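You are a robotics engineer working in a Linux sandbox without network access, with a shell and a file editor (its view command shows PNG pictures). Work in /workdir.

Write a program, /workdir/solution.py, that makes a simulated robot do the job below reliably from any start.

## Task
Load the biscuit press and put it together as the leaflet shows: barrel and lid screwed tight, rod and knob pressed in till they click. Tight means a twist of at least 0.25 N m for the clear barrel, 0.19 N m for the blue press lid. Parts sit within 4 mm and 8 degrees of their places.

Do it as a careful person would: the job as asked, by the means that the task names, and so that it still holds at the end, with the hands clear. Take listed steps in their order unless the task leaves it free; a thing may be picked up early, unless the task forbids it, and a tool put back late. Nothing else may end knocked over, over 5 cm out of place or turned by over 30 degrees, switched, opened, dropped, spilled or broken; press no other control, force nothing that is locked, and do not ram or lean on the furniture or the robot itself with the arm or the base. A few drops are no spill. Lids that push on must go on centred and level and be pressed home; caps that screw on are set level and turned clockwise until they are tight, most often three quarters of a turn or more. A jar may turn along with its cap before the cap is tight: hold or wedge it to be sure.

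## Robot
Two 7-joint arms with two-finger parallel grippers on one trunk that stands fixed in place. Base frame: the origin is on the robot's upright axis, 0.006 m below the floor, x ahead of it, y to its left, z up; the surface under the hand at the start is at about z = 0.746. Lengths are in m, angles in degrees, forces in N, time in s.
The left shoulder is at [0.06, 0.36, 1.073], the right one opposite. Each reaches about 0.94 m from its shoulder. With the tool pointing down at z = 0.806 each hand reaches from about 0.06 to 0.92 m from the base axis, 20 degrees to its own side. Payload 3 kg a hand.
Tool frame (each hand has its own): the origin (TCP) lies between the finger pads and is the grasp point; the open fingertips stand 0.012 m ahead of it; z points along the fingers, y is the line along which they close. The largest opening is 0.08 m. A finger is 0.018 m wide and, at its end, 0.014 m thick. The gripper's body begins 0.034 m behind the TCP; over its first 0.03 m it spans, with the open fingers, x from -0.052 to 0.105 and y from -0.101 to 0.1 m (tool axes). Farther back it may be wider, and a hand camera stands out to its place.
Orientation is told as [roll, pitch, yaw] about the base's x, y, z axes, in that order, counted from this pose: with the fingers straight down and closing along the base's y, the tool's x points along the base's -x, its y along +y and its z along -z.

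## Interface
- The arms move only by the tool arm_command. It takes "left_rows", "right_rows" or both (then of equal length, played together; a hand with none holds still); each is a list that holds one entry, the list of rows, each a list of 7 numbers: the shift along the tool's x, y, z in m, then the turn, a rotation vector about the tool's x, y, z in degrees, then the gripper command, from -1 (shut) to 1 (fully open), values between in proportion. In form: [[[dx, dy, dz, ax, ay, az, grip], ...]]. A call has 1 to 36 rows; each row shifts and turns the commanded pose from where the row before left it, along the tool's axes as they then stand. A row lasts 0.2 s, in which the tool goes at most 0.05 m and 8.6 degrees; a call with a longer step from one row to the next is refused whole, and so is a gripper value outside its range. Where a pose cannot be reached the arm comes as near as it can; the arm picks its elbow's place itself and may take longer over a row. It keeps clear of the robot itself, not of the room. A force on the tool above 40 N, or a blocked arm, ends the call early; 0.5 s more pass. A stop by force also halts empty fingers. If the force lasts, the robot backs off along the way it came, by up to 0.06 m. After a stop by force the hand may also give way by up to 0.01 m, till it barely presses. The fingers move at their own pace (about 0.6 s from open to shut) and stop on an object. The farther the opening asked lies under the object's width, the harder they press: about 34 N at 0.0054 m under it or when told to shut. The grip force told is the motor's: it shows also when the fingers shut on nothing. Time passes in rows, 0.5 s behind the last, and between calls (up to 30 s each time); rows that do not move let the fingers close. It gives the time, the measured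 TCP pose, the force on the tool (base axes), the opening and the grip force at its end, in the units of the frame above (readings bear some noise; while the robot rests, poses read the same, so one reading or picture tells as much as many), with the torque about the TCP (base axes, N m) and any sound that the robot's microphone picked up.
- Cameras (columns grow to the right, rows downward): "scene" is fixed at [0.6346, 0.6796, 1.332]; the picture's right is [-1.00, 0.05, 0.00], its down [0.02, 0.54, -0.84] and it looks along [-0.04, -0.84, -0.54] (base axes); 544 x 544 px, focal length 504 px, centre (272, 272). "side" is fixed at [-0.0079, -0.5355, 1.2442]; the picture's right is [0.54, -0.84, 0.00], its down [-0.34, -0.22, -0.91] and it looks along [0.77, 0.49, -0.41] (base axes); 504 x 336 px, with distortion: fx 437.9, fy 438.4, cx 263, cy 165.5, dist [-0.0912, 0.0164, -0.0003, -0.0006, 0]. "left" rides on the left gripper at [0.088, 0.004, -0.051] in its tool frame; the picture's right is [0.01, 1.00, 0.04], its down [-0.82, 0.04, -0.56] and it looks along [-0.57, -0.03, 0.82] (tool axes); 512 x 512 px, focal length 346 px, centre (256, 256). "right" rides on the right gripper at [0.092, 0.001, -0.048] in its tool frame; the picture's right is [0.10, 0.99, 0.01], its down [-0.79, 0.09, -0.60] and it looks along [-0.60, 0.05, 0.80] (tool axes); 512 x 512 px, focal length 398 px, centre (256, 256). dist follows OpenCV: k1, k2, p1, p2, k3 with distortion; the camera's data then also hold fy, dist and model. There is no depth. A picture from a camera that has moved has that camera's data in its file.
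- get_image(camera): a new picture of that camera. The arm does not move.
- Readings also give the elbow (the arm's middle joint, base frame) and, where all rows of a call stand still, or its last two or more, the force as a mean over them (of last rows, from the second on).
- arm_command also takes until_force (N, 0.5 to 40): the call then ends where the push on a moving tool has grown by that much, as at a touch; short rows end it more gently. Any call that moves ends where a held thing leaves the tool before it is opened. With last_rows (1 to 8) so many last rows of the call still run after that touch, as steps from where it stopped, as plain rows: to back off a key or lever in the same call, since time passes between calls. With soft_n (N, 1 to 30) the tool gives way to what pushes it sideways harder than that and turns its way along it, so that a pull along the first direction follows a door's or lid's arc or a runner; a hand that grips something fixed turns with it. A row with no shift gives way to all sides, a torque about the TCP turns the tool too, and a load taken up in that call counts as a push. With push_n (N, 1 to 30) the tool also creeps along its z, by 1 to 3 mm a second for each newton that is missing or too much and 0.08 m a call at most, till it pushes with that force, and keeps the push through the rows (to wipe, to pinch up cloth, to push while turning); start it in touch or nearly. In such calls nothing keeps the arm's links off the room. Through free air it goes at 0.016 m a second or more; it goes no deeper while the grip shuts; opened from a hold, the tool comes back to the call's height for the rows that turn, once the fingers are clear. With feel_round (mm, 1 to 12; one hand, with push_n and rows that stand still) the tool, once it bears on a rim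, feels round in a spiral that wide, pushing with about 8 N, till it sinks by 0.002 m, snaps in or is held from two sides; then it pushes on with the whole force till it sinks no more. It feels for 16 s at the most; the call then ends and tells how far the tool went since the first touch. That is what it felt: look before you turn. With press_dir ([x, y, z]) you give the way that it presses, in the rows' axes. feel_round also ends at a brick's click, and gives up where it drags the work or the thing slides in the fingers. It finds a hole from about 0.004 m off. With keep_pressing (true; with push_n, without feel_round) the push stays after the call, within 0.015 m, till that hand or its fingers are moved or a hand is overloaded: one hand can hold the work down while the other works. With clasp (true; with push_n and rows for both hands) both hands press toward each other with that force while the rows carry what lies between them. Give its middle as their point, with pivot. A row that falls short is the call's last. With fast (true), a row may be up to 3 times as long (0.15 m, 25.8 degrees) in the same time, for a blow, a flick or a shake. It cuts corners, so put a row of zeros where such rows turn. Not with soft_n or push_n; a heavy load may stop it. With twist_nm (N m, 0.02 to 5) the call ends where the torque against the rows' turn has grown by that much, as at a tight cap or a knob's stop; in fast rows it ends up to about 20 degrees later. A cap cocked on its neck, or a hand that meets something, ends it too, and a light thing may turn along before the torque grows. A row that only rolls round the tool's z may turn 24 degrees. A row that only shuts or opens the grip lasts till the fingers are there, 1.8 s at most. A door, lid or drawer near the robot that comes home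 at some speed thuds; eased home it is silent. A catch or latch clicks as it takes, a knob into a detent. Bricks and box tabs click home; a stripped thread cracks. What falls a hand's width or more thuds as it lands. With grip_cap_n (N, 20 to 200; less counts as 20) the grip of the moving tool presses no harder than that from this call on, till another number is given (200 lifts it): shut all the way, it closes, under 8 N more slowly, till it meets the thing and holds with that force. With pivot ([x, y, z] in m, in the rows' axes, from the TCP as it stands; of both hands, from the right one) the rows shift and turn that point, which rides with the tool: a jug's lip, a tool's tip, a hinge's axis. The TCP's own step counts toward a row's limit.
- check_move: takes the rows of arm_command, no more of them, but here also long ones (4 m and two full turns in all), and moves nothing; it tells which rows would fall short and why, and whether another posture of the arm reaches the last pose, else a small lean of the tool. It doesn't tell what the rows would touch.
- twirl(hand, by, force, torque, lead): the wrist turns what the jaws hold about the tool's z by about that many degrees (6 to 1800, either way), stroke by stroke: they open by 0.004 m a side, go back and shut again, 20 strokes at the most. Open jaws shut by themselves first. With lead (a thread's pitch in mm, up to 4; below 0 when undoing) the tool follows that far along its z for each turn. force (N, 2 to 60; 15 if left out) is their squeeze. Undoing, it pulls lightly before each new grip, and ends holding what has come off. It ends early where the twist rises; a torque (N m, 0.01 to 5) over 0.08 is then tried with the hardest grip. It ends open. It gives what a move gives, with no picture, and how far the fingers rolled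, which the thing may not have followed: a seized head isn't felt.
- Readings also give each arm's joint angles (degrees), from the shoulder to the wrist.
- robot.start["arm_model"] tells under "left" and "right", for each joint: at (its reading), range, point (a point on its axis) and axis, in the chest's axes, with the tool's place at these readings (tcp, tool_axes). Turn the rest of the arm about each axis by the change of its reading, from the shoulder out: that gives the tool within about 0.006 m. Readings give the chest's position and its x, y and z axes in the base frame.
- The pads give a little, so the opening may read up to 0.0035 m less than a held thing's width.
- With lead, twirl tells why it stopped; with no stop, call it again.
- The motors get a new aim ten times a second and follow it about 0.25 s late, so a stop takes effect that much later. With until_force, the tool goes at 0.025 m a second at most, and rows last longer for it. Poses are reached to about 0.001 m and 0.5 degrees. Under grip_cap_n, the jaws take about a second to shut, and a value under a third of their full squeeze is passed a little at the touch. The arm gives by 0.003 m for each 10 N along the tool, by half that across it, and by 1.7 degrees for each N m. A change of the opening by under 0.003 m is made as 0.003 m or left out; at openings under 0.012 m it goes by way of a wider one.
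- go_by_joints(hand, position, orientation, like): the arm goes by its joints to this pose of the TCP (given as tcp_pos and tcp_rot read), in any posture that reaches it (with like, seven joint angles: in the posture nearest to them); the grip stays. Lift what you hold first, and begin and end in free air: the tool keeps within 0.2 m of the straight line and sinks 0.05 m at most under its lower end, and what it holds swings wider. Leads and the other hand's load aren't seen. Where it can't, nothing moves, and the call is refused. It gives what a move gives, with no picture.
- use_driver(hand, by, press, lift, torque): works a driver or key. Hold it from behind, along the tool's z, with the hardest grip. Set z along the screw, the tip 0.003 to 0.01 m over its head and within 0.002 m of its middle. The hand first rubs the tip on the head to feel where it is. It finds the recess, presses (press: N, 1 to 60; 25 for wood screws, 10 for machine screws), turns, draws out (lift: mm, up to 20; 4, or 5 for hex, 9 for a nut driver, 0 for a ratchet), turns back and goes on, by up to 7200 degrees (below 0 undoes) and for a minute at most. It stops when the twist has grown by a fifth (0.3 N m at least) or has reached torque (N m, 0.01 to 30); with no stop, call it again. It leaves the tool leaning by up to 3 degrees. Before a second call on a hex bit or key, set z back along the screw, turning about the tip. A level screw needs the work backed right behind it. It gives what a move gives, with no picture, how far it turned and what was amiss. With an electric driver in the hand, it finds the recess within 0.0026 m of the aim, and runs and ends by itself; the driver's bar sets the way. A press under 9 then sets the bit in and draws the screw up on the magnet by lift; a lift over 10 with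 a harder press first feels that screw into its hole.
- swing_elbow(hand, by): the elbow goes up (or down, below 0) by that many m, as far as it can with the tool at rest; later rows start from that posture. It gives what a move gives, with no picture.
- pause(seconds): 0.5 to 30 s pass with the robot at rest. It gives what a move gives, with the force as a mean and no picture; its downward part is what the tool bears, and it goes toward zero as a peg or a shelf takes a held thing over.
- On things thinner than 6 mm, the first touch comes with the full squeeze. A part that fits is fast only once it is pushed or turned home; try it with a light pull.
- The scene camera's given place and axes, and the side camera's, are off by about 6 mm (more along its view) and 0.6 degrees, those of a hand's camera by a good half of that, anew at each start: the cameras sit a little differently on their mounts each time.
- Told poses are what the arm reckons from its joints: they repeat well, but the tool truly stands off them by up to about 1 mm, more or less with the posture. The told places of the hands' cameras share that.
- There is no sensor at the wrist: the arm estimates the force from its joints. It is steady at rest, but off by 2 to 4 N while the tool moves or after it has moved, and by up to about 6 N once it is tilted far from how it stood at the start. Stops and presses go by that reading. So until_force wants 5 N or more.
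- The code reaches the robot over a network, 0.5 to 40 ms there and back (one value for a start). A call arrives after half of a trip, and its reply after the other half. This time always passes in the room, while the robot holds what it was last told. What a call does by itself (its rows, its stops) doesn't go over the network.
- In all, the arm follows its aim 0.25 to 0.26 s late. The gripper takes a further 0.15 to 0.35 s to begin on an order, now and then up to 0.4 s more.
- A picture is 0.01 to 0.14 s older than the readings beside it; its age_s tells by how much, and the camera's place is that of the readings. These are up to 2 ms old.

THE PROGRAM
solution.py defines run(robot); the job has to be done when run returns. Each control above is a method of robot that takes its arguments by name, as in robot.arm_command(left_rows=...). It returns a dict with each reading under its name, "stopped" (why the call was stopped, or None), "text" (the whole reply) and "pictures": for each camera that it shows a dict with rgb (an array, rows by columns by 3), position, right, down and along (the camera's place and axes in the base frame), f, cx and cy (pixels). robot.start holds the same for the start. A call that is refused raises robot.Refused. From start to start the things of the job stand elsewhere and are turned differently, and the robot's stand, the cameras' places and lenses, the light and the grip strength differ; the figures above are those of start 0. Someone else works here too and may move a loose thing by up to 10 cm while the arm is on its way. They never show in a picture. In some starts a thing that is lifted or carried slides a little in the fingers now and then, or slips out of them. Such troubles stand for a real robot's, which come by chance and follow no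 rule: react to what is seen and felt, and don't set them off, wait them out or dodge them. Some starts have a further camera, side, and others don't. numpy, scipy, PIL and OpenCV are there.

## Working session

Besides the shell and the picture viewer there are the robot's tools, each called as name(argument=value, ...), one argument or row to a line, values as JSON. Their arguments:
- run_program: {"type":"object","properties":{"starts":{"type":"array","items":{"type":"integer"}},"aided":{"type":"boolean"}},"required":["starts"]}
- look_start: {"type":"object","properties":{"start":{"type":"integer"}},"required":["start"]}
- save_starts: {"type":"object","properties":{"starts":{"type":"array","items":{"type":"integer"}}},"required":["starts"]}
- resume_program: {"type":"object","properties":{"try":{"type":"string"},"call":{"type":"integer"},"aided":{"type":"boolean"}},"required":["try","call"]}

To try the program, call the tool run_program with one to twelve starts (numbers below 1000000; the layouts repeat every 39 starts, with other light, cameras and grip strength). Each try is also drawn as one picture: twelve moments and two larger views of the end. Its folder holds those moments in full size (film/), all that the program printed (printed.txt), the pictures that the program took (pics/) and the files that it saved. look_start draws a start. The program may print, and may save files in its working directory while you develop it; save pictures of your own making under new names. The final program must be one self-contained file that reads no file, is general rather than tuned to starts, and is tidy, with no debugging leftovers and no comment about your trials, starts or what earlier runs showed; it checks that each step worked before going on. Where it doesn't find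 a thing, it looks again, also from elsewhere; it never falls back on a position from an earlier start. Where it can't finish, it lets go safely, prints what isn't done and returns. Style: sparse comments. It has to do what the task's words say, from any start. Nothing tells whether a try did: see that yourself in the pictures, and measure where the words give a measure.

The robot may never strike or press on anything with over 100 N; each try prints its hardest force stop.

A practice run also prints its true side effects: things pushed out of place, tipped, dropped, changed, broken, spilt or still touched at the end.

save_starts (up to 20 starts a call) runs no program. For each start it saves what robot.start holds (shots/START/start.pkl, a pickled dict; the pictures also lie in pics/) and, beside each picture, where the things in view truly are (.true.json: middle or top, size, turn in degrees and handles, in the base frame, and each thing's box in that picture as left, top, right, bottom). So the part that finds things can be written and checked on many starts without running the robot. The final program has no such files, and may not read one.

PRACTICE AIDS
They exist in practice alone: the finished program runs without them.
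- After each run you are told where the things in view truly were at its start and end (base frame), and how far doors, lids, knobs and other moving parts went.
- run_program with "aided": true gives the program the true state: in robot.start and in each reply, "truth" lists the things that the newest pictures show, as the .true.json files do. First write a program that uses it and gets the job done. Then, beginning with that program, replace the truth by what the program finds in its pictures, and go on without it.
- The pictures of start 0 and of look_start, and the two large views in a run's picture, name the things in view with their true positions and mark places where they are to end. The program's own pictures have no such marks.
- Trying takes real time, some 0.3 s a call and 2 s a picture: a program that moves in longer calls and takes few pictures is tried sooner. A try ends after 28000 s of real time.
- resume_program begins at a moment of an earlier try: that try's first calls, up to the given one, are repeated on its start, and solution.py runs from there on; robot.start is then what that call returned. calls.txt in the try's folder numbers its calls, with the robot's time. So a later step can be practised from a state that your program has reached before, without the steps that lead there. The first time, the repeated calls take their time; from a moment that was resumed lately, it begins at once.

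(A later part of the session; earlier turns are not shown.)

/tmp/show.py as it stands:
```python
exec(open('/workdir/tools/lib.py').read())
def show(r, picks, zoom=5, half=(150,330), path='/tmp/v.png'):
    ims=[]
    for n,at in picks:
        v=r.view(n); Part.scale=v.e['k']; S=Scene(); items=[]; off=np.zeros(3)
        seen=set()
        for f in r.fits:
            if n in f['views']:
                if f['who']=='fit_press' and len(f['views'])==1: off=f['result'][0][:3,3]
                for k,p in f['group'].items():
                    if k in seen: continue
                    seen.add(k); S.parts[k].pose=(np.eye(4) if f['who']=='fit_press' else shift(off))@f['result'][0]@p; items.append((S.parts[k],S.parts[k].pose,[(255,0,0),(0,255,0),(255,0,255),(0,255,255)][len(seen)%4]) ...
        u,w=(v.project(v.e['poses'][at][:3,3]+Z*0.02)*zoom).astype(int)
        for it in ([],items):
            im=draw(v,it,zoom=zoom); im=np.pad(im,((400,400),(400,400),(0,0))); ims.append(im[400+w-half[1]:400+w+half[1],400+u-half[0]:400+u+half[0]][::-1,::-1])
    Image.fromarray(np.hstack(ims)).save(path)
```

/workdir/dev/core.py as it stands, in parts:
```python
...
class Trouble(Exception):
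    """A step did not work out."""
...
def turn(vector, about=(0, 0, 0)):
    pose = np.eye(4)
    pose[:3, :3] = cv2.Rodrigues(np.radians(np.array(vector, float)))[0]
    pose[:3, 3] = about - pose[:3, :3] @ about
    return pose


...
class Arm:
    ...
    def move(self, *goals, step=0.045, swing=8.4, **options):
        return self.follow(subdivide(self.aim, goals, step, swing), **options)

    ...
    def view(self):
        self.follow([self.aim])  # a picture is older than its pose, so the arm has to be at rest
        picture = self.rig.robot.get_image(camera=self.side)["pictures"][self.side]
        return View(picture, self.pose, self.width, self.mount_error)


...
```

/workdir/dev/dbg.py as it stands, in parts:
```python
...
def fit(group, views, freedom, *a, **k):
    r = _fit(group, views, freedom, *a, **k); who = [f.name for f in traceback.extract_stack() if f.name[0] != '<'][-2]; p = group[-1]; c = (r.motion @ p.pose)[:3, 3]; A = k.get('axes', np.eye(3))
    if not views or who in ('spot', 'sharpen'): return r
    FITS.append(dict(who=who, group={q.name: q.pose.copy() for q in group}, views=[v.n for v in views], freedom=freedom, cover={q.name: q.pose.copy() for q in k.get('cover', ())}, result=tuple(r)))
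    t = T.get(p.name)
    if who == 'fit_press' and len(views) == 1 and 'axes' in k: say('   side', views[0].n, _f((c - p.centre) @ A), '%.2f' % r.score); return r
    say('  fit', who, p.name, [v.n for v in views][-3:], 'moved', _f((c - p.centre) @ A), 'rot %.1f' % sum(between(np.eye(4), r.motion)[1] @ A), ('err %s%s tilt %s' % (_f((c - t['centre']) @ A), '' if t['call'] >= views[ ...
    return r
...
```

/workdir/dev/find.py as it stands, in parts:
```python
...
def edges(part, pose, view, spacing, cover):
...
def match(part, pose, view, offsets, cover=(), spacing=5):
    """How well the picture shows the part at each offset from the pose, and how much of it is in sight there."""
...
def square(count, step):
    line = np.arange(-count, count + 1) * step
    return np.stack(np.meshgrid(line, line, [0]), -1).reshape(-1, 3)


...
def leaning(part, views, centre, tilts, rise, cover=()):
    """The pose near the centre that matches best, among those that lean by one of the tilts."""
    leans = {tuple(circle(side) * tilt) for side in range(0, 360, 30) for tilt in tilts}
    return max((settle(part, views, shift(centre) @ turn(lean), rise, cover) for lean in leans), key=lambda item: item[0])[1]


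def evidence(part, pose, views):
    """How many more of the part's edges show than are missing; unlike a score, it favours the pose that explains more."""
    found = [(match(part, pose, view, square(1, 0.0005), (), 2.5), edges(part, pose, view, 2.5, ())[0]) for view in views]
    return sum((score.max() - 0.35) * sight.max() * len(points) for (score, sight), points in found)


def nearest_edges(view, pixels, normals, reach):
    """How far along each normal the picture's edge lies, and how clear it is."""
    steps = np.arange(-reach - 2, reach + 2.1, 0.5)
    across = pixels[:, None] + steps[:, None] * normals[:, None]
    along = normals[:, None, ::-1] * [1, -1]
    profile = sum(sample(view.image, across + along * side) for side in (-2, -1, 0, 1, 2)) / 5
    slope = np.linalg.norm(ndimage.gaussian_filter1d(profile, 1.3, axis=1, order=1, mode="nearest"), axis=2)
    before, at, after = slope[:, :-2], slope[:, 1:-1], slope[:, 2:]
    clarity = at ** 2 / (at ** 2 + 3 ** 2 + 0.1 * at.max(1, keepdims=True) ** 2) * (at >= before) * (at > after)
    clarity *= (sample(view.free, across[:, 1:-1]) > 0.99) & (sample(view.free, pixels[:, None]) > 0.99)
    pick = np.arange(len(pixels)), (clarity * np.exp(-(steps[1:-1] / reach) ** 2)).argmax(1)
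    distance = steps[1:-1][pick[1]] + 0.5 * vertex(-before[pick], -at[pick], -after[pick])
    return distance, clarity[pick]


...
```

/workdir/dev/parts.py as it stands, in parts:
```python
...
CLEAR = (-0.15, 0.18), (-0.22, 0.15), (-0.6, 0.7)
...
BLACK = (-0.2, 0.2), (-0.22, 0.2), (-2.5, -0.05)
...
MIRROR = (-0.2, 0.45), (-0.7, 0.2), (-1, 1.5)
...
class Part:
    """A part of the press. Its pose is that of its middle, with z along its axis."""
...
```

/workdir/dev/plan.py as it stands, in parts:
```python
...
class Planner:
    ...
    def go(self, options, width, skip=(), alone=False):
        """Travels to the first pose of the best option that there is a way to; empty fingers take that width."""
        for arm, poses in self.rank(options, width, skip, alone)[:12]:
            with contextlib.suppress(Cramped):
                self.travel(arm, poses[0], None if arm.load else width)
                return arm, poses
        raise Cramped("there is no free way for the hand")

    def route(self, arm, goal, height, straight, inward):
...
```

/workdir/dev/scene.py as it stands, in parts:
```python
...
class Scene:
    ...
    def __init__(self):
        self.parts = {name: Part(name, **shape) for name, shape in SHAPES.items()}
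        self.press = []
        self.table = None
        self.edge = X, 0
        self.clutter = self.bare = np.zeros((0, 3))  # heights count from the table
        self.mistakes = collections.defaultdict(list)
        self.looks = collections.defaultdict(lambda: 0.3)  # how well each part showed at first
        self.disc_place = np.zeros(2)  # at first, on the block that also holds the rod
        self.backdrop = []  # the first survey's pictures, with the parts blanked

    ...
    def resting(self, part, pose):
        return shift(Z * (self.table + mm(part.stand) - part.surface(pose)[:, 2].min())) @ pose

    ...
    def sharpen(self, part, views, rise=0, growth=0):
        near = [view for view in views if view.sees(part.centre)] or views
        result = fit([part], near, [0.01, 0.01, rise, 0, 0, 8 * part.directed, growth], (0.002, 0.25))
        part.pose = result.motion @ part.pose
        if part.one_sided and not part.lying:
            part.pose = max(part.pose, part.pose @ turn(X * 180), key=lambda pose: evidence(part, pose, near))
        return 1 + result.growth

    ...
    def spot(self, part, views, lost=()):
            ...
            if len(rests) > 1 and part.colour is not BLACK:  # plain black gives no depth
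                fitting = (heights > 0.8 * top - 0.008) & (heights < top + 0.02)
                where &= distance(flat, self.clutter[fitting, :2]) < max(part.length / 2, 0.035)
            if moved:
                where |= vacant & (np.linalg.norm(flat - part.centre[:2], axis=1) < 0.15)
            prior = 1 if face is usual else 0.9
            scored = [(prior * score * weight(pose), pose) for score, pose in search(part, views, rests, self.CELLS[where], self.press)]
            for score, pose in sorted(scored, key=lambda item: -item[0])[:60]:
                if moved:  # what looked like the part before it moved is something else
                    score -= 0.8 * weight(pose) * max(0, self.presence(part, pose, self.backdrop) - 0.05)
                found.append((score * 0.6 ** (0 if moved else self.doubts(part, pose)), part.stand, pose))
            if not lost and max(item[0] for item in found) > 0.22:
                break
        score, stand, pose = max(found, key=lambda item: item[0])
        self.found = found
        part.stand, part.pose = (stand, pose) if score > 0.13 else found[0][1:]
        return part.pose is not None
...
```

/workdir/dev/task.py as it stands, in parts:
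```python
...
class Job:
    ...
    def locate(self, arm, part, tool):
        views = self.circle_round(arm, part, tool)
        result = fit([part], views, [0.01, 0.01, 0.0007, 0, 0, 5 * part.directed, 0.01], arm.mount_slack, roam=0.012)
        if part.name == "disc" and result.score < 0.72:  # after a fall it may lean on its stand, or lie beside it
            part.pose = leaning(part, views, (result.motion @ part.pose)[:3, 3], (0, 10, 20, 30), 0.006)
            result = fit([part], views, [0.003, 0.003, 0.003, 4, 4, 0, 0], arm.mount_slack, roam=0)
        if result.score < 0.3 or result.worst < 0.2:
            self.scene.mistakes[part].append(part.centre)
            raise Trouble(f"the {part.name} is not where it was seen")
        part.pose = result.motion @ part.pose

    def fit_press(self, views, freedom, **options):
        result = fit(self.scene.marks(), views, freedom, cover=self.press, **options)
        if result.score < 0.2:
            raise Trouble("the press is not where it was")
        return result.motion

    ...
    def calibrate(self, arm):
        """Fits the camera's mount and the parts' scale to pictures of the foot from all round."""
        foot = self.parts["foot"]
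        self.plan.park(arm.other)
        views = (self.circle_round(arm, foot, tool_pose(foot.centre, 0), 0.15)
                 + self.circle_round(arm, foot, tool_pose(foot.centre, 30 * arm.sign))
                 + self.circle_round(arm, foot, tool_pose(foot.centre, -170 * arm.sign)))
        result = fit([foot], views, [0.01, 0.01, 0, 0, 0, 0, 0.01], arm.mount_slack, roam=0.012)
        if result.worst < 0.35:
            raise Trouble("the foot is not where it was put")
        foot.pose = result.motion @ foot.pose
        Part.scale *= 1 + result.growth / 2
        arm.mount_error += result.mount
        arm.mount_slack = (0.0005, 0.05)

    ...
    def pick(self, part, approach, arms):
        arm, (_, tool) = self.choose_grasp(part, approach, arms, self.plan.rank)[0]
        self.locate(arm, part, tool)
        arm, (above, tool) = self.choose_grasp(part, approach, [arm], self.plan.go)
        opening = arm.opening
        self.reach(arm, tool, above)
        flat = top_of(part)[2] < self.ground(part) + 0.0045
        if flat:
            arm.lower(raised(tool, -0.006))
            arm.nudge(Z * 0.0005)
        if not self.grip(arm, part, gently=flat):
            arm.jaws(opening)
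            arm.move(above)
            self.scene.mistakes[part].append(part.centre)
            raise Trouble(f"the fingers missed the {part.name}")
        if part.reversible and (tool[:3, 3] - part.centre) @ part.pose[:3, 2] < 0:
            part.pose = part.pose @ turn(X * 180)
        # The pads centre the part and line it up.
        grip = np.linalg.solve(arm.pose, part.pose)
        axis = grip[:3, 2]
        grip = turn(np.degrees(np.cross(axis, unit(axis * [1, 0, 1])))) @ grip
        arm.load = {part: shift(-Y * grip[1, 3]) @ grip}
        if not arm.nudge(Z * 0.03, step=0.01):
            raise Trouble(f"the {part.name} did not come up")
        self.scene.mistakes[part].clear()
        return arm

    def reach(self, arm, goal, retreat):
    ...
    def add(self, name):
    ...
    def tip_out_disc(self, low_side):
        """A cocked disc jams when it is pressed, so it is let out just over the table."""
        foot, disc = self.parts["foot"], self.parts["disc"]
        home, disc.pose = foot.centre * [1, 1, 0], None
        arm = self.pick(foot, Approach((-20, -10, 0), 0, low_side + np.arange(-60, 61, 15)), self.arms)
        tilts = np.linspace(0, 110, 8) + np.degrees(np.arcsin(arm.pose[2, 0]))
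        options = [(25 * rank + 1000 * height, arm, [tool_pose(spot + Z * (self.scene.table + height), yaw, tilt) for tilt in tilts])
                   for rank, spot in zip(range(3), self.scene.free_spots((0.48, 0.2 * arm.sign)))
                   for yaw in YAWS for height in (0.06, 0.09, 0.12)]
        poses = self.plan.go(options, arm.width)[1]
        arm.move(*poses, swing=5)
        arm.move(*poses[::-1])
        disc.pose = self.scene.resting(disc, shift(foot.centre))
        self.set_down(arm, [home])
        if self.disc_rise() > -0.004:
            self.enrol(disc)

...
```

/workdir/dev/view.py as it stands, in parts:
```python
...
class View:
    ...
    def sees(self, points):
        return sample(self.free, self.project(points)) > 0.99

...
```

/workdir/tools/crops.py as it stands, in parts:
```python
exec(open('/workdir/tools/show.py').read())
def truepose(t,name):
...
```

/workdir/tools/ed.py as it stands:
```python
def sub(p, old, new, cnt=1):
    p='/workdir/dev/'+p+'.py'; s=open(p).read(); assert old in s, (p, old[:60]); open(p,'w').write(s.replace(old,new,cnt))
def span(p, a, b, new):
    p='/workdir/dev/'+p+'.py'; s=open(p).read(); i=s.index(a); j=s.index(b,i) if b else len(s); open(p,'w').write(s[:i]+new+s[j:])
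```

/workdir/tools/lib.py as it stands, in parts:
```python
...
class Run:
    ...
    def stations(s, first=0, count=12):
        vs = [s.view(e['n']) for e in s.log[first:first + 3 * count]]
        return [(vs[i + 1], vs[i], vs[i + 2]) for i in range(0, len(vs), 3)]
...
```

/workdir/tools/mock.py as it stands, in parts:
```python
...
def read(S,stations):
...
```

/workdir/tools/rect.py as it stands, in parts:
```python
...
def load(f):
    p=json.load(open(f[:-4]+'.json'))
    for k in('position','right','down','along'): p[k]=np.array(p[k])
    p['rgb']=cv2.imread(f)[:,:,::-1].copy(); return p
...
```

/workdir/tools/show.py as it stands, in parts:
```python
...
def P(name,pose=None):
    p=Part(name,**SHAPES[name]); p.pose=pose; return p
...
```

```bash
cd /workdir && cat > /tmp/flip.py <<'E'
exec(open('/workdir/tools/show.py').read())
runs=sorted(glob.glob('/workdir/runs/0[3-6]*/log.pkl'))[int(sys.argv[1])::2]
for f in runs:
    n=f.split('/')[-2]
    try: r=Run(n)
    except Exception as e: continue
    for ft in r.fits:
        name=list(ft['group'])[-1]
        if ft['who']!='locate' or name not in('foot','piston','lid','knob'): continue
        pose=ft['group'][name]
        if abs(pose[2,2])<0.7: continue
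        try: vs=[r.view(k) for k in ft['views']]
        except Exception: continue
        T=vs[-1].e['T'].get(name); Part.scale=vs[0].e['k']
        if not T: continue
        sl=(0.0005,0.05) if vs[0].e['error'].any() else (0.003,0.35)
        out=[]
        for up in (1,-1):
            p=P(name, pose if pose[2,2]*up>0 else pose@turn(X*180))
            res=fit([p],vs,[0.01,0.01,0.0007,0,0,0,0.01],sl,roam=0.012)
            cnt=np.mean([len(edges(p,res.motion@p.pose,v,5,())[0]) for v in vs])
            out+=[res.score,res.worst,cnt]
        print(n,ft['views'][0],name,'tilt',T.get('tilt'),'old' if T['call']<ft['views'][0] else 'new','d %.0f'%(1e3*np.linalg.norm(pose[:3,3]-T['centre'])),'up %.2f %.2f %d dn %.2f %.2f %d'%tuple(out),flush=True)
E
(timeout 560 python3 -W ignore /tmp/flip.py 0 > /tmp/a.txt 2>&1 & timeout 560 python3 -W ignore /tmp/flip.py 1 > /tmp/b.txt 2>&1; wait); cat /tmp/a.txt /tmp/b.txt | sort > /tmp/flip.txt; wc -l /tmp/flip.txt
python3 - <<'E'
import numpy as np
L=[l.split() for l in open('/tmp/flip.txt')]
for n in 'foot piston lid knob'.split():
    a=np.array([[float(l[9]),float(l[10]),float(l[11]),float(l[13]),float(l[14]),float(l[15])] for l in L if l[2]==n and l[4]=='0' and float(l[7])<15])
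    print(n,len(a),'up',np.percentile(a[:,0],[0,5,50,100]),'worst',np.percentile(a[:,1],[0,5,50]),'diff',np.percentile(a[:,0]-a[:,3],[0,5,50,100]).round(2),'cnt',a[:,2].mean().round(),a[:,5].mean().round())
for l in L:
    if l[4]!='0' or float(l[7])>=15: print(*l)
E
```

```text
293 /tmp/flip.txt
foot 77 up [0.5   0.578 0.73  0.81 ] worst [0.51 0.58 0.75] diff [0.01 0.06 0.11 0.24] cnt 167.0 140.0
piston 44 up [0.74 0.75 0.79 0.83] worst [0.73   0.7715 0.81  ] diff [0.35 0.41 0.5  0.59] cnt 74.0 44.0
lid 117 up [0.74 0.77 0.81 0.88] worst [0.68 0.73 0.79] diff [0.41 0.44 0.5  0.61] cnt 110.0 164.0
knob 33 up [0.62  0.652 0.73  0.78 ] worst [0.58  0.598 0.75 ] diff [0.13 0.16 0.22 0.34] cnt 29.0 43.0
042_start143 1760 lid tilt 0 new d 19 up 0.61 0.38 105 dn 0.17 0.17 167
042_start143 243 lid tilt 0 old d 133 up 0.81 0.80 109 dn 0.33 0.25 164
043_start139 271 lid tilt 0 new d 98 up 0.00 0.00 112 dn 0.00 0.00 159
044_start143 253 lid tilt 0 old d 153 up 0.82 0.80 108 dn 0.31 0.24 163
044_start146 381 lid tilt 0 old d 454 up 0.81 0.82 98 dn 0.23 0.21 166
044_start148 603 lid tilt 0 new d 97 up 0.00 0.00 106 dn 0.00 0.00 171
047_start152 403 lid tilt 0 old d 170 up 0.83 0.84 108 dn 0.29 0.22 168
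053_start154 1045 lid tilt 180 new d 2 up 0.62 0.63 113 dn 0.77 0.77 162
053_start154 1176 lid tilt 180 old d 76 up 0.47 0.29 106 dn 0.50 0.41 166
053_start154 5450 lid tilt 180 new d 11 up 0.42 0.20 107 dn 0.43 0.39 163
053_start154 917 lid tilt 179 old d 20 up 0.62 0.63 113 dn 0.74 0.72 164
053_start158 118 foot tilt 0 new d 92 up 0.00 0.00 166 dn 0.00 0.00 141
053_start158 387 lid tilt 0 old d 302 up 0.80 0.75 111 dn 0.30 0.25 164
053_start163 372 lid tilt 0 new d 69 up 0.00 0.00 107 dn 0.00 0.00 158
055_start163 707 lid tilt 180 new d 1 up 0.66 0.56 106 dn 0.77 0.77 160
059_start164 589 lid tilt 180 old d 105 up 0.00 0.00 104 dn 0.00 0.00 170
059_start164 728 lid tilt 180 new d 105 up 0.00 0.00 107 dn 0.00 0.00 164
059_start168 118 foot tilt 0 new d 61 up 0.04 0.02 167 dn 0.07 0.06 139
059_start171 118 foot tilt 0 new d 66 up 0.05 0.03 166 dn 0.04 0.04 140
062_start177 150 foot tilt 180 old d 23 up 0.41 0.38 169 dn 0.69 0.70 140
062_start177 255 foot tilt 180 new d 1 up 0.42 0.42 167 dn 0.33 0.33 140
062_start179 250 lid tilt 0 new d 97 up 0.00 0.00 111 dn 0.00 0.00 162
```

```bash
cd /workdir && cat > /tmp/ev.py <<'E'
exec(open('/workdir/tools/show.py').read())
runs=sorted(glob.glob('/workdir/runs/0[4-6]*/log.pkl'))[int(sys.argv[1])::2]
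for f in runs:
    n=f.split('/')[-2]
    try:
        r=Run(n)
        if r.log[0]['n']>10: continue
        L=pickle.load(open(f,'rb')); st=L[2][sorted(L[2])[1]]
    except Exception as e: continue
    views=[s[0] for s in r.stations()]; Part.scale=st['k']; T=r.log[35]['T']
    for name in('foot','piston','lid','knob'):
        pose=st['parts'][name][0]
        if pose is None: continue
        p=P(name,pose if pose[2,2]>0 else pose@turn(X*180)); near=[v for v in views if v.sees(p.centre)]
        q=p.pose@turn(X*180)
        sc=lambda ps: np.mean([match(p,ps,v,square(1,0.0005),(),2.5)[0].max() for v in near])
        print(n,name,T[name].get('tilt'),'%.0f'%pose[2,2],len(near),'%.1f %.1f'%(evidence(p,p.pose,near),evidence(p,q,near)),'%.2f %.2f'%(sc(p.pose),sc(q)),flush=True)
E
(timeout 560 python3 -W ignore /tmp/ev.py 0 > /tmp/a.txt 2>&1 & timeout 560 python3 -W ignore /tmp/ev.py 1 > /tmp/b.txt 2>&1; wait); cat /tmp/a.txt /tmp/b.txt | sort > /tmp/ev.txt; wc -l /tmp/ev.txt; awk '$3!=0' /tmp/ev.txt | head; for p in foot piston lid knob; do grep " $p " /tmp/ev.txt | awk '{print $6-$7, $0}' | sort -n | head -5; done
```

```text
200 /tmp/ev.txt
-3.8 062_start177 foot 0 -1 8 461.1 464.9 0.51 0.55
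39.5 062_start178 foot 0 1 7 411.7 372.2 0.53 0.54
59.3 062_start173 foot 0 1 6 477.9 418.6 0.58 0.59
59.8 046_start150 foot 0 1 4 420.2 360.4 0.66 0.68
64.5 043_start139 foot 0 1 5 423.5 359.0 0.59 0.59
27.6 062_start177 piston 0 1 3 115.8 88.2 0.60 0.68
69.6 059_start169 piston 0 1 2 117.8 48.2 0.77 0.66
72.4 047_start150 piston 0 1 6 187.1 114.7 0.58 0.61
72.6 046_start150 piston 0 1 6 194.5 121.9 0.59 0.62
76.7 062_start174 piston 0 1 3 156.8 80.1 0.73 0.70
80.4 062_start178 lid 0 1 7 472.5 392.1 0.64 0.52
94 053_start158 lid 0 1 3 230.2 136.2 0.67 0.48
108.1 044_start148 lid 0 1 3 199.2 91.1 0.72 0.45
112.3 059_start168 lid 0 1 2 192.6 80.3 0.76 0.48
149 042_start142 lid 0 1 7 523.3 374.3 0.69 0.54
5 044_start147 knob 0 1 7 117.9 112.9 0.65 0.58
7.1 047_start153 knob 0 1 2 45.4 38.3 0.73 0.60
8.2 059_start166 knob 0 1 8 113.8 105.6 0.59 0.53
8.5 046_start147 knob 0 1 7 125.7 117.2 0.65 0.58
8.5 047_start152 knob 0 1 4 33.3 24.8 0.52 0.45
```

```bash
cd /workdir && cat > /tmp/e.py <<'E'
exec(open('/workdir/tools/ed.py').read())
span('find','def evidence(part, pose, views):','def nearest_edges(','')
E
cat tools/ed.py; grep -n "evidence" -r dev/*.py tools/*.py | cut -c1-150
```

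```text
def sub(p, old, new, cnt=1):
    p='/workdir/dev/'+p+'.py'; s=open(p).read(); assert old in s, (p, old[:60]); open(p,'w').write(s.replace(old,new,cnt))
def span(p, a, b, new):
    p='/workdir/dev/'+p+'.py'; s=open(p).read(); i=s.index(a); j=s.index(b,i) if b else len(s); open(p,'w').write(s[:i]+new+s[j:])
dev/find.py:77:def evidence(part, pose, views):
dev/scene.py:175:            part.pose = max(part.pose, part.pose @ turn(X * 180), key=lambda pose: evidence(part, pose, near))
```

```bash
cd /workdir && python3 - <<'E'
import glob,re,numpy as np,collections
D=collections.defaultdict(list);S=collections.defaultdict(list)
for f in sorted(glob.glob('runs/0[4-6]*/trace.txt')):
    first=True
    for l in open(f):
        if l.startswith('STEP') and 'look over' not in l: first=False
        m=re.match(r'  fit locate (\w+) .* err \[(.*?)\](\(old\))? tilt (\S+).*score (\S+) (\S+)',l)
        if m:
            e=np.linalg.norm(np.array(m[2].split(),float)); D[m[1]].append((e,float(m[5]),float(m[6]),bool(m[3]),f.split('/')[1],m[4]))
        m=re.match(r'   spot (\w+) \[.*score (\S+) rival (\S+) err \[(.*?)\] tilt (\S+)',l)
        if m and ',' not in m[4]: S[m[1]].append((np.linalg.norm(np.array(m[4].split(),float)),float(m[2]),float(m[3]),first,f.split('/')[1],m[5]))
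for n,v in D.items():
    g=np.array([x[1:3] for x in v if x[0]<6 and not x[3]])
    print('LOC',n,len(g),'score',np.sort(g[:,0])[:5],'worst',np.sort(g[:,1])[:5],'| bad',[(round(x[0]),x[1],x[2],x[4][:3]+x[4][9:],x[5]) for x in v if x[0]>=6 and not x[3] and x[1]>0.2])
for n,v in S.items():
    g=np.array([x[1] for x in v if x[0]<16])
    print('SPOT',n,len(g),np.sort(g)[:6],'| bad',[(round(x[0]),x[1],x[4][:3]+x[4][9:],x[5]) for x in v if x[0]>=16][:8])
E
```

```text
LOC foot 61 score [0.4  0.42 0.5  0.52 0.57] worst [0.31 0.42 0.52 0.52 0.58] | bad []
LOC disc 60 score [0.44 0.45 0.47 0.6  0.65] worst [0.44 0.46 0.47 0.54 0.62] | bad [(20, 0.23, 0.24, '053157', '21'), (188, 0.26, 0.17, '053159', '19'), (188, 0.25, 0.23, '053159', '19'), (187, 0.21, 0.11, '053159', '19'), (188, 0.21, 0.2, '053159', '19')]
LOC barrel 160 score [0.33 0.35 0.37 0.37 0.39] worst [0.28 0.28 0.29 0.31 0.33] | bad [(797, 0.32, 0.3, '042139', '90'), (797, 0.32, 0.32, '042139', '90'), (6, 0.24, 0.2, '042142', '0'), (9, 0.25, 0.19, '043138', '90'), (364, 0.24, 0.12, '043138', '90'), (366, 0.25, 0.18, '043138', '90'), (9, 0.31, 0.31, '043143', '90'), (14, 0.5, 0.52, '043143', '180'), (14, 0.5, 0.51, '043143', '180'), (17, 0.49, 0.48, '044146', '0'), (17, 0.52, 0.54, '044146', '0'), (213, 0.24, 0.25, '044146', '90'), (18, 0.38, 0.39, '059164', '180'), (19, 0.44, 0.46, '059164', '180')]
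LOC lid 97 score [0.15 0.47 0.62 0.67 0.72] worst [0.12 0.46 0.53 0.6  0.64] | bad [(10, 0.42, 0.21, '053154', '180')]
LOC dough 43 score [0.52 0.56 0.57 0.65 0.67] worst [0.44 0.48 0.52 0.64 0.65] | bad [(280, 0.27, 0.23, '044143', '0')]
LOC piston 37 score [0.74 0.75 0.75 0.76 0.76] worst [0.73 0.77 0.78 0.78 0.78] | bad []
LOC rod 38 score [0.37 0.37 0.39 0.4  0.42] worst [0.33 0.33 0.36 0.38 0.38] | bad [(156, 0.31, 0.31, '044147', '0')]
LOC collar 34 score [0.54 0.74 0.79 0.79 0.8 ] worst [0.56 0.76 0.8  0.82 0.83] | bad []
LOC handle 36 score [0.16 0.32 0.46 0.58 0.59] worst [0.1  0.33 0.44 0.59 0.6 ] | bad []
LOC knob 32 score [0.62 0.64 0.65 0.66 0.7 ] worst [0.58 0.58 0.6  0.65 0.67] | bad []
SPOT lid 66 [0.13 0.15 0.29 0.54 0.57 0.58] | bad [(207, 0.67, '042138', '0'), (555, 0.18, '053154', '180'), (102, 0.18, '059165', '0'), (102, 0.17, '059165', '0'), (102, 0.15, '059165', '0'), (102, 0.18, '059165', '0'), (102, 0.17, '059165', '0')]
SPOT dough 55 [0.38 0.41 0.5  0.52 0.52 0.53] | bad [(279, 0.41, '044143', '0'), (17, 0.35, '046150', '0')]
SPOT disc 59 [0.46 0.53 0.62 0.63 0.63 0.64] | bad [(22, 0.32, '053157', '21'), (20, 0.66, '053157', '21'), (22, 0.35, '053157', '21'), (516, 0.24, '053157', '21'), (617, 0.38, '053157', '21'), (188, 0.42, '053159', '19'), (188, 0.46, '053159', '19'), (190, 0.49, '053159', '19')]
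SPOT piston 53 [0.57 0.6  0.61 0.62 0.62 0.62] | bad []
SPOT knob 52 [0.44 0.51 0.51 0.51 0.53 0.54] | bad []
SPOT collar 52 [0.45 0.46 0.51 0.52 0.54 0.54] | bad []
SPOT foot 59 [0.37 0.54 0.54 0.54 0.55 0.59] | bad []
SPOT handle 54 [0.42 0.43 0.44 0.44 0.45 0.46] | bad [(559, 0.22, '047154', '0')]
SPOT rod 47 [0.21 0.22 0.23 0.24 0.24 0.24] | bad [(61, 0.23, '044146', '0'), (155, 0.29, '044147', '0'), (130, 0.17, '046147', '0'), (236, 0.21, '046147', '0'), (352, 0.22, '046147', '0'), (238, 0.27, '046147', '0')]
SPOT barrel 59 [0.21 0.29 0.33 0.33 0.33 0.34] | bad [(797, 0.23, '042139', '90'), (798, 0.25, '042139', '90'), (787, 0.26, '042139', '90'), (371, 0.23, '043138', '90'), (372, 0.35, '043138', '90'), (268, 0.28, '043138', '90'), (210, 0.38, '044146', '90'), (22, 0.38, '059164', '180')]
```

```bash
cd /workdir && grep -v '^  \.' runs/062_start177/trace.txt | cut -c1-170 | sed -n 51,110p | grep -v "spot [^d]\|side"
```

```text
   press err [-1.8 -1.3 -2.1] score 0.73
STEP 378 lay in the star disc
 > pick 378 disc  
  fit locate disc [381, 384] moved [5.6 -7.9 -0.9] rot 0.0 err [267.8 377.0 -26.9](old) tilt 0 grow 0.8% score 0.12 0.10
  fit locate disc [381, 384] moved [0.0 -0.1 0.4] rot -1.8 err [264.8 375.4 -32.5](old) tilt 0  score 0.33 0.29
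 < pick 388 TROUBLE something is in the fingers' way
FAILED 388 lay in the star disc Trouble("something is in the fingers' way") ['fit_disc', 'add', 'insert', 'take', 'pick', 'reach']
 > survey 389
   presence foot 0.68/3 disc 0.34/461 barrel 0.34/2 dough 0.58/2 piston 0.57/3 rod 0.24/5 lid 0.74/9 collar 0.63/5 handle 0.55/7 knob 0.69/10
   spot disc [758 638 736] z1.0 0 score 0.34 rival 0.33 err [263 390 -26] tilt 0
   press err [0.7 -1.3 -2.1] score 0.73
STEP 499 lay in the star disc
 > pick 499 disc  
  fit locate disc [502, 505] moved [4.4 -6.4 -0.9] rot 0.0 err [268.3 377.1 -26.9](old) tilt 0 grow 0.9% score 0.12 0.09
  fit locate disc [502, 505] moved [0.5 -0.5 -0.4] rot -0.6 err [265.3 375.1 -33.2](old) tilt 0  score 0.36 0.35
 < pick 509 TROUBLE something is in the fingers' way
FAILED 509 lay in the star disc Trouble("something is in the fingers' way") ['fit_disc', 'add', 'insert', 'take', 'pick', 'reach']
 > survey 511
   presence foot 0.70/3 disc 0.12/461 barrel 0.38/2 dough 0.60/2 piston 0.55/3 rod 0.21/5 lid 0.71/9 collar 0.64/5 handle 0.56/7 knob 0.71/10
   spot disc [505 248 736] z1.0 0 score 0.16 rival 0.14 err [10 -0 -26] tilt 0
   press err [-1.8 -1.3 -2.1] score 0.72
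STEP 619 lay in the star disc
 > pick 619 disc  
  fit locate disc [622, 625] moved [-2.1 -8.9 1.5] rot 0.0 err [-0.0 -7.9 -24.5](old) tilt 0 grow -1.4% score 0.37 0.39
  fit locate disc [622, 625] moved [0.2 -0.3 0.4] rot -0.2 err [3.2 -7.7 -23.3](old) tilt 0  score 0.51 0.51
 < pick 625 TROUBLE there is no room to take the disc
 > pick 625 disc  
 < pick 625 TROUBLE there is no room to take the disc
 > pick 625 disc  
 < pick 625 TROUBLE there is no room to take the disc
FAILED 625 lay in the star disc Trouble('the disc cannot be taken') ['fit_disc', 'add', 'insert', 'take']
 > survey 627
   presence foot 0.71/3 disc 0.58/25 barrel 0.35/2 dough 0.64/2 piston 0.56/3 rod 0.26/5 lid 0.72/9 collar 0.64/5 handle 0.55/7 knob 0.71/10
   spot disc [863 720 736] z1.0 0 score 0.22 rival 0.20 err [368 472 -26] tilt 0
   press err [-1.8 -1.3 -2.1] score 0.73
STEP 736 lay in the star disc
 > pick 736 disc  
  fit locate disc [739, 742] moved [-6.7 0.8 -0.3] rot 0.0 err [359.3 467.9 -26.2](old) tilt 0 grow -0.2% score 0.04 0.00
  fit locate disc [739, 742] moved [-0.0 0.1 -0.4] rot 0.1 err [362.2 465.5 -28.9](old) tilt 0  score 0.24 0.13
 < pick 742 TROUBLE the disc is not where it was seen
FAILED 742 lay in the star disc Trouble('the disc is not where it was seen') ['fit_disc', 'add', 'insert', 'take', 'pick', 'locate']
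 > survey 743
   presence foot 0.68/3 disc 0.25/590 barrel 0.36/2 dough 0.58/2 piston 0.57/3 rod 0.25/5 lid 0.74/9 collar 0.63/5 handle 0.56/7 knob 0.70/10
   spot disc [838 610 736] z1.0 0 score 0.30 rival 0.26 err [343 362 -26] tilt 0
   press err [0.7 -1.3 -2.1] score 0.73
STEP 853 lay in the star disc
 > pick 853 disc  
  fit locate disc [856, 859] moved [7.5 0.3 1.8] rot 0.0 err [346.3 360.1 -24.1](old) tilt 0 grow -0.1% score 0.18 0.16
  fit locate disc [856, 859] moved [-0.0 0.5 0.2] rot 1.6 err [344.8 362.5 -20.9](old) tilt 0  score 0.20 0.21
 < pick 859 TROUBLE the disc is not where it was seen
FAILED 859 lay in the star disc Trouble('the disc is not where it was seen') ['fit_disc', 'add', 'insert', 'take', 'pick', 'locate']
END t 919 k 0.9794 table 0.7347 cpu 361
SEAT foot [0 0 2]180
```

```bash
cd /workdir && cat > /tmp/e.py <<'E'
exec(open('/workdir/tools/ed.py').read())
span('find','def evidence(part, pose, views):','def nearest_edges(','')
s=open('/workdir/dev/find.py').read().rstrip('\n')
s+='''


def fit_either_way(part, views, freedom, slack, **options):
    """Fits a loose part, and turns it over if that explains clearly more edges; returns its pose and the fit."""
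    found = []
    for part.pose in [part.pose @ turn(X * 180)] * (part.one_sided and not part.lying) + [part.pose]:
        result = fit([part], views, freedom, slack, **options)
        count = sum(len(edges(part, part.pose, view, 2.5, ())[0]) for view in views) * (1 + 0.08 * part.pose[2, 2])
        found.append((count, result.motion @ part.pose, result))
    chance = max(result.score for _, _, result in found) / 2
    return max(found, key=lambda item: item[0] * (item[2].score - chance))[1:]


'''
open('/workdir/dev/find.py','w').write(s)
span('scene','        result = fit([part], near, [0.01, 0.01, rise','        return 1 + result.growth','''        part.pose, result = fit_either_way(part, near, [0.01, 0.01, rise, 0, 0, 8 * part.directed, growth], (0.002, 0.25))
''')
span('task','        result = fit([part], views, [0.01, 0.01, 0.0007','    def fit_press(','''        pose, result = fit_either_way(part, views, [0.01, 0.01, 0.0007, 0, 0, 5 * part.directed, 0.01], arm.mount_slack, roam=0.012)
        if part.name == "disc" and result.score < 0.72:  # after a fall it may lean on its stand, or lie beside it
            part.pose = leaning(part, views, pose[:3, 3], (0, 10, 20, 30), 0.006)
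            pose, result = fit_either_way(part, views, [0.003, 0.003, 0.003, 4, 4, 0, 0], arm.mount_slack, roam=0)
        if result.score < (0.3 if part.colour in (CLEAR, MIRROR, BLACK) or part.lying else 0.41) or result.worst < 0.2:
            self.scene.mistakes[part].append(part.centre)
            raise Trouble(f"the {part.name} is not where it was seen")
        overturned = pose[:3, 2] @ part.pose[:3, 2] < 0
        part.pose = pose
        if overturned:
            raise Trouble(f"the {part.name} is the other way up")

''')
sub('task','''        self.scene.mistakes[part].clear()
        return arm''','''        self.scene.mistakes[part].clear()
        self.scene.handled.add(part)
        return arm''')
sub('scene','''        self.mistakes = collections.defaultdict(list)
''','''        self.mistakes = collections.defaultdict(list)
        self.handled = set()
''')
sub('scene','''                if moved:  # what looked''','''                if moved or part in self.handled:  # what looked''')
sub('task','''        home, disc.pose = foot.centre * [1, 1, 0], None
''','''        home, disc.pose = foot.centre * [1, 1, 0], self.scene.resting(disc, disc.pose)
''')
sub('task','''        poses = self.plan.go(options, arm.width)[1]
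        arm.move(*poses, swing=5)
        arm.move(*poses[::-1])
''','''        with contextlib.suppress(Cramped):
            poses = self.plan.go(options, arm.width)[1]
            arm.move(*poses, swing=5)
            arm.move(*poses[::-1])
''')
sub('task','''        if result.worst < 0.35:
''','''        if result.score < 0.53 or result.worst < 0.35:
''')
sub('dbg',"who = [f.name for f in traceback.extract_stack() if f.name[0] != '<'][-2]","who = [f.name for f in traceback.extract_stack() if f.name[0] != '<' and f.name != 'fit_either_way'][-2]")
E
python3 /tmp/e.py; grep -h "fit calibrate" runs/0[3-6]*/trace.txt | sed 's/.*score //' | sort -n | head -8
cat > /tmp/ev2.py <<'E'
exec(open('/workdir/tools/show.py').read())
for n in sys.argv[1:]:
    r=Run(n); f=r.dir+'/log.pkl'; L=pickle.load(open(f,'rb')); out=[]
    if r.log[0]['n']<10:
        st=L[2][sorted(L[2])[1]]; views=[s[0] for s in r.stations()]; Part.scale=st['k']
        for name in('foot','piston','lid','knob'):
            p=P(name,st['parts'][name][0]); near=[v for v in views if v.sees(p.centre)]
            out.append('%s %.0f'%(name,fit_either_way(p,near,[0.01,0.01,0.006,0,0,0,0.05],(0.002,0.25))[0][2,2]))
    for ft in r.fits:
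        name=list(ft['group'])[-1]
        if ft['who']!='locate' or name not in('foot','piston','lid','knob') or ft['result'][3]<0.3: continue
        vs=[r.view(k) for k in ft['views']]; T=vs[-1].e['T'].get(name); Part.scale=vs[0].e['k']; p=P(name,ft['group'][name])
        z=fit_either_way(p,vs,[0.01,0.01,0.0007,0,0,0,0.01],(0.0005,0.05) if vs[0].e['error'].any() else (0.003,0.35),roam=0.012)[0][2,2]
        if z<0.9 or T.get('tilt'): out.append('| L%d %s %.0f true %s'%(ft['views'][0],name,z,T.get('tilt')))
    print(n,*out,flush=True)
E
(python3 -W ignore /tmp/ev2.py 062_start177 062_start178 044_start147 053_start154 047_start153 > /tmp/a.txt 2>&1 & python3 -W ignore /tmp/ev2.py 055_start163 059_start166 047_start152 062_start173 062_start174 059_start169 > /tmp/b.txt 2>&1; wait); cat /tmp/a.txt /tmp/b.txt
```

```text
0.03
0.03
0.22 0.00
0.23
0.24 0.00
0.27
0.49 0.39
0.50 0.42
062_start177 foot 1 piston 1 lid 1 knob 1 | L135 foot 0 true 90 | L150 foot -1 true 180 | L255 foot 1 true 180
062_start178 foot 1 piston 1 lid 1 knob 1
044_start147 foot 1 piston 1 lid 1 knob 1
053_start154 foot 1 piston 1 lid 1 knob 1 | L902 lid -0 true 90 | L917 lid -1 true 179 | L1045 lid -1 true 180 | L1176 lid -1 true 180 | L5450 lid -1 true 180
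047_start153 foot 1 piston 1 lid 1 knob 1
055_start163 | L707 lid -1 true 180 | L722 lid -0 true 90
059_start166 foot 1 piston 1 lid 1 knob 1
047_start152 foot 1 piston 1 lid 1 knob 1
062_start173 foot 1 piston 1 lid 1 knob 1
062_start174 foot 1 piston 1 lid 1 knob 1
059_start169 foot 1 piston 1 lid 1 knob 1
```

```bash
cd /workdir && grep "fit calibrate" runs/0[4-6]*/trace.txt | sed 's/runs.\(.*\).trace.txt.*score /\1 /' | sort -k2 -n | head -12; bash tools/build.sh; wc -l solution.py; rm -f resume.txt; cat tools/build.sh
```

```text
059_start169 0.22 0.00
047_start152 0.24 0.00
062_start177 0.49 0.39
062_start177 0.50 0.42
046_start150 0.61 0.50
047_start150 0.62 0.53
042_start139 0.70 0.65
043_start139 0.70 0.66
044_start148 0.71 0.66
059_start166 0.71 0.67
046_start143 0.72 0.70
047_start154 0.72 0.68
2091 ../solution.py
2091 solution.py
#!/bin/bash
# build.sh [final]
cd /workdir/dev; cat core.py parts.py view.py find.py scene.py plan.py task.py main.py > ../solution.py
[ "$1" = final ] || cat dbg.py >> ../solution.py
python3 -c "import ast;ast.parse(open('../solution.py').read())" && wc -l ../solution.py
```

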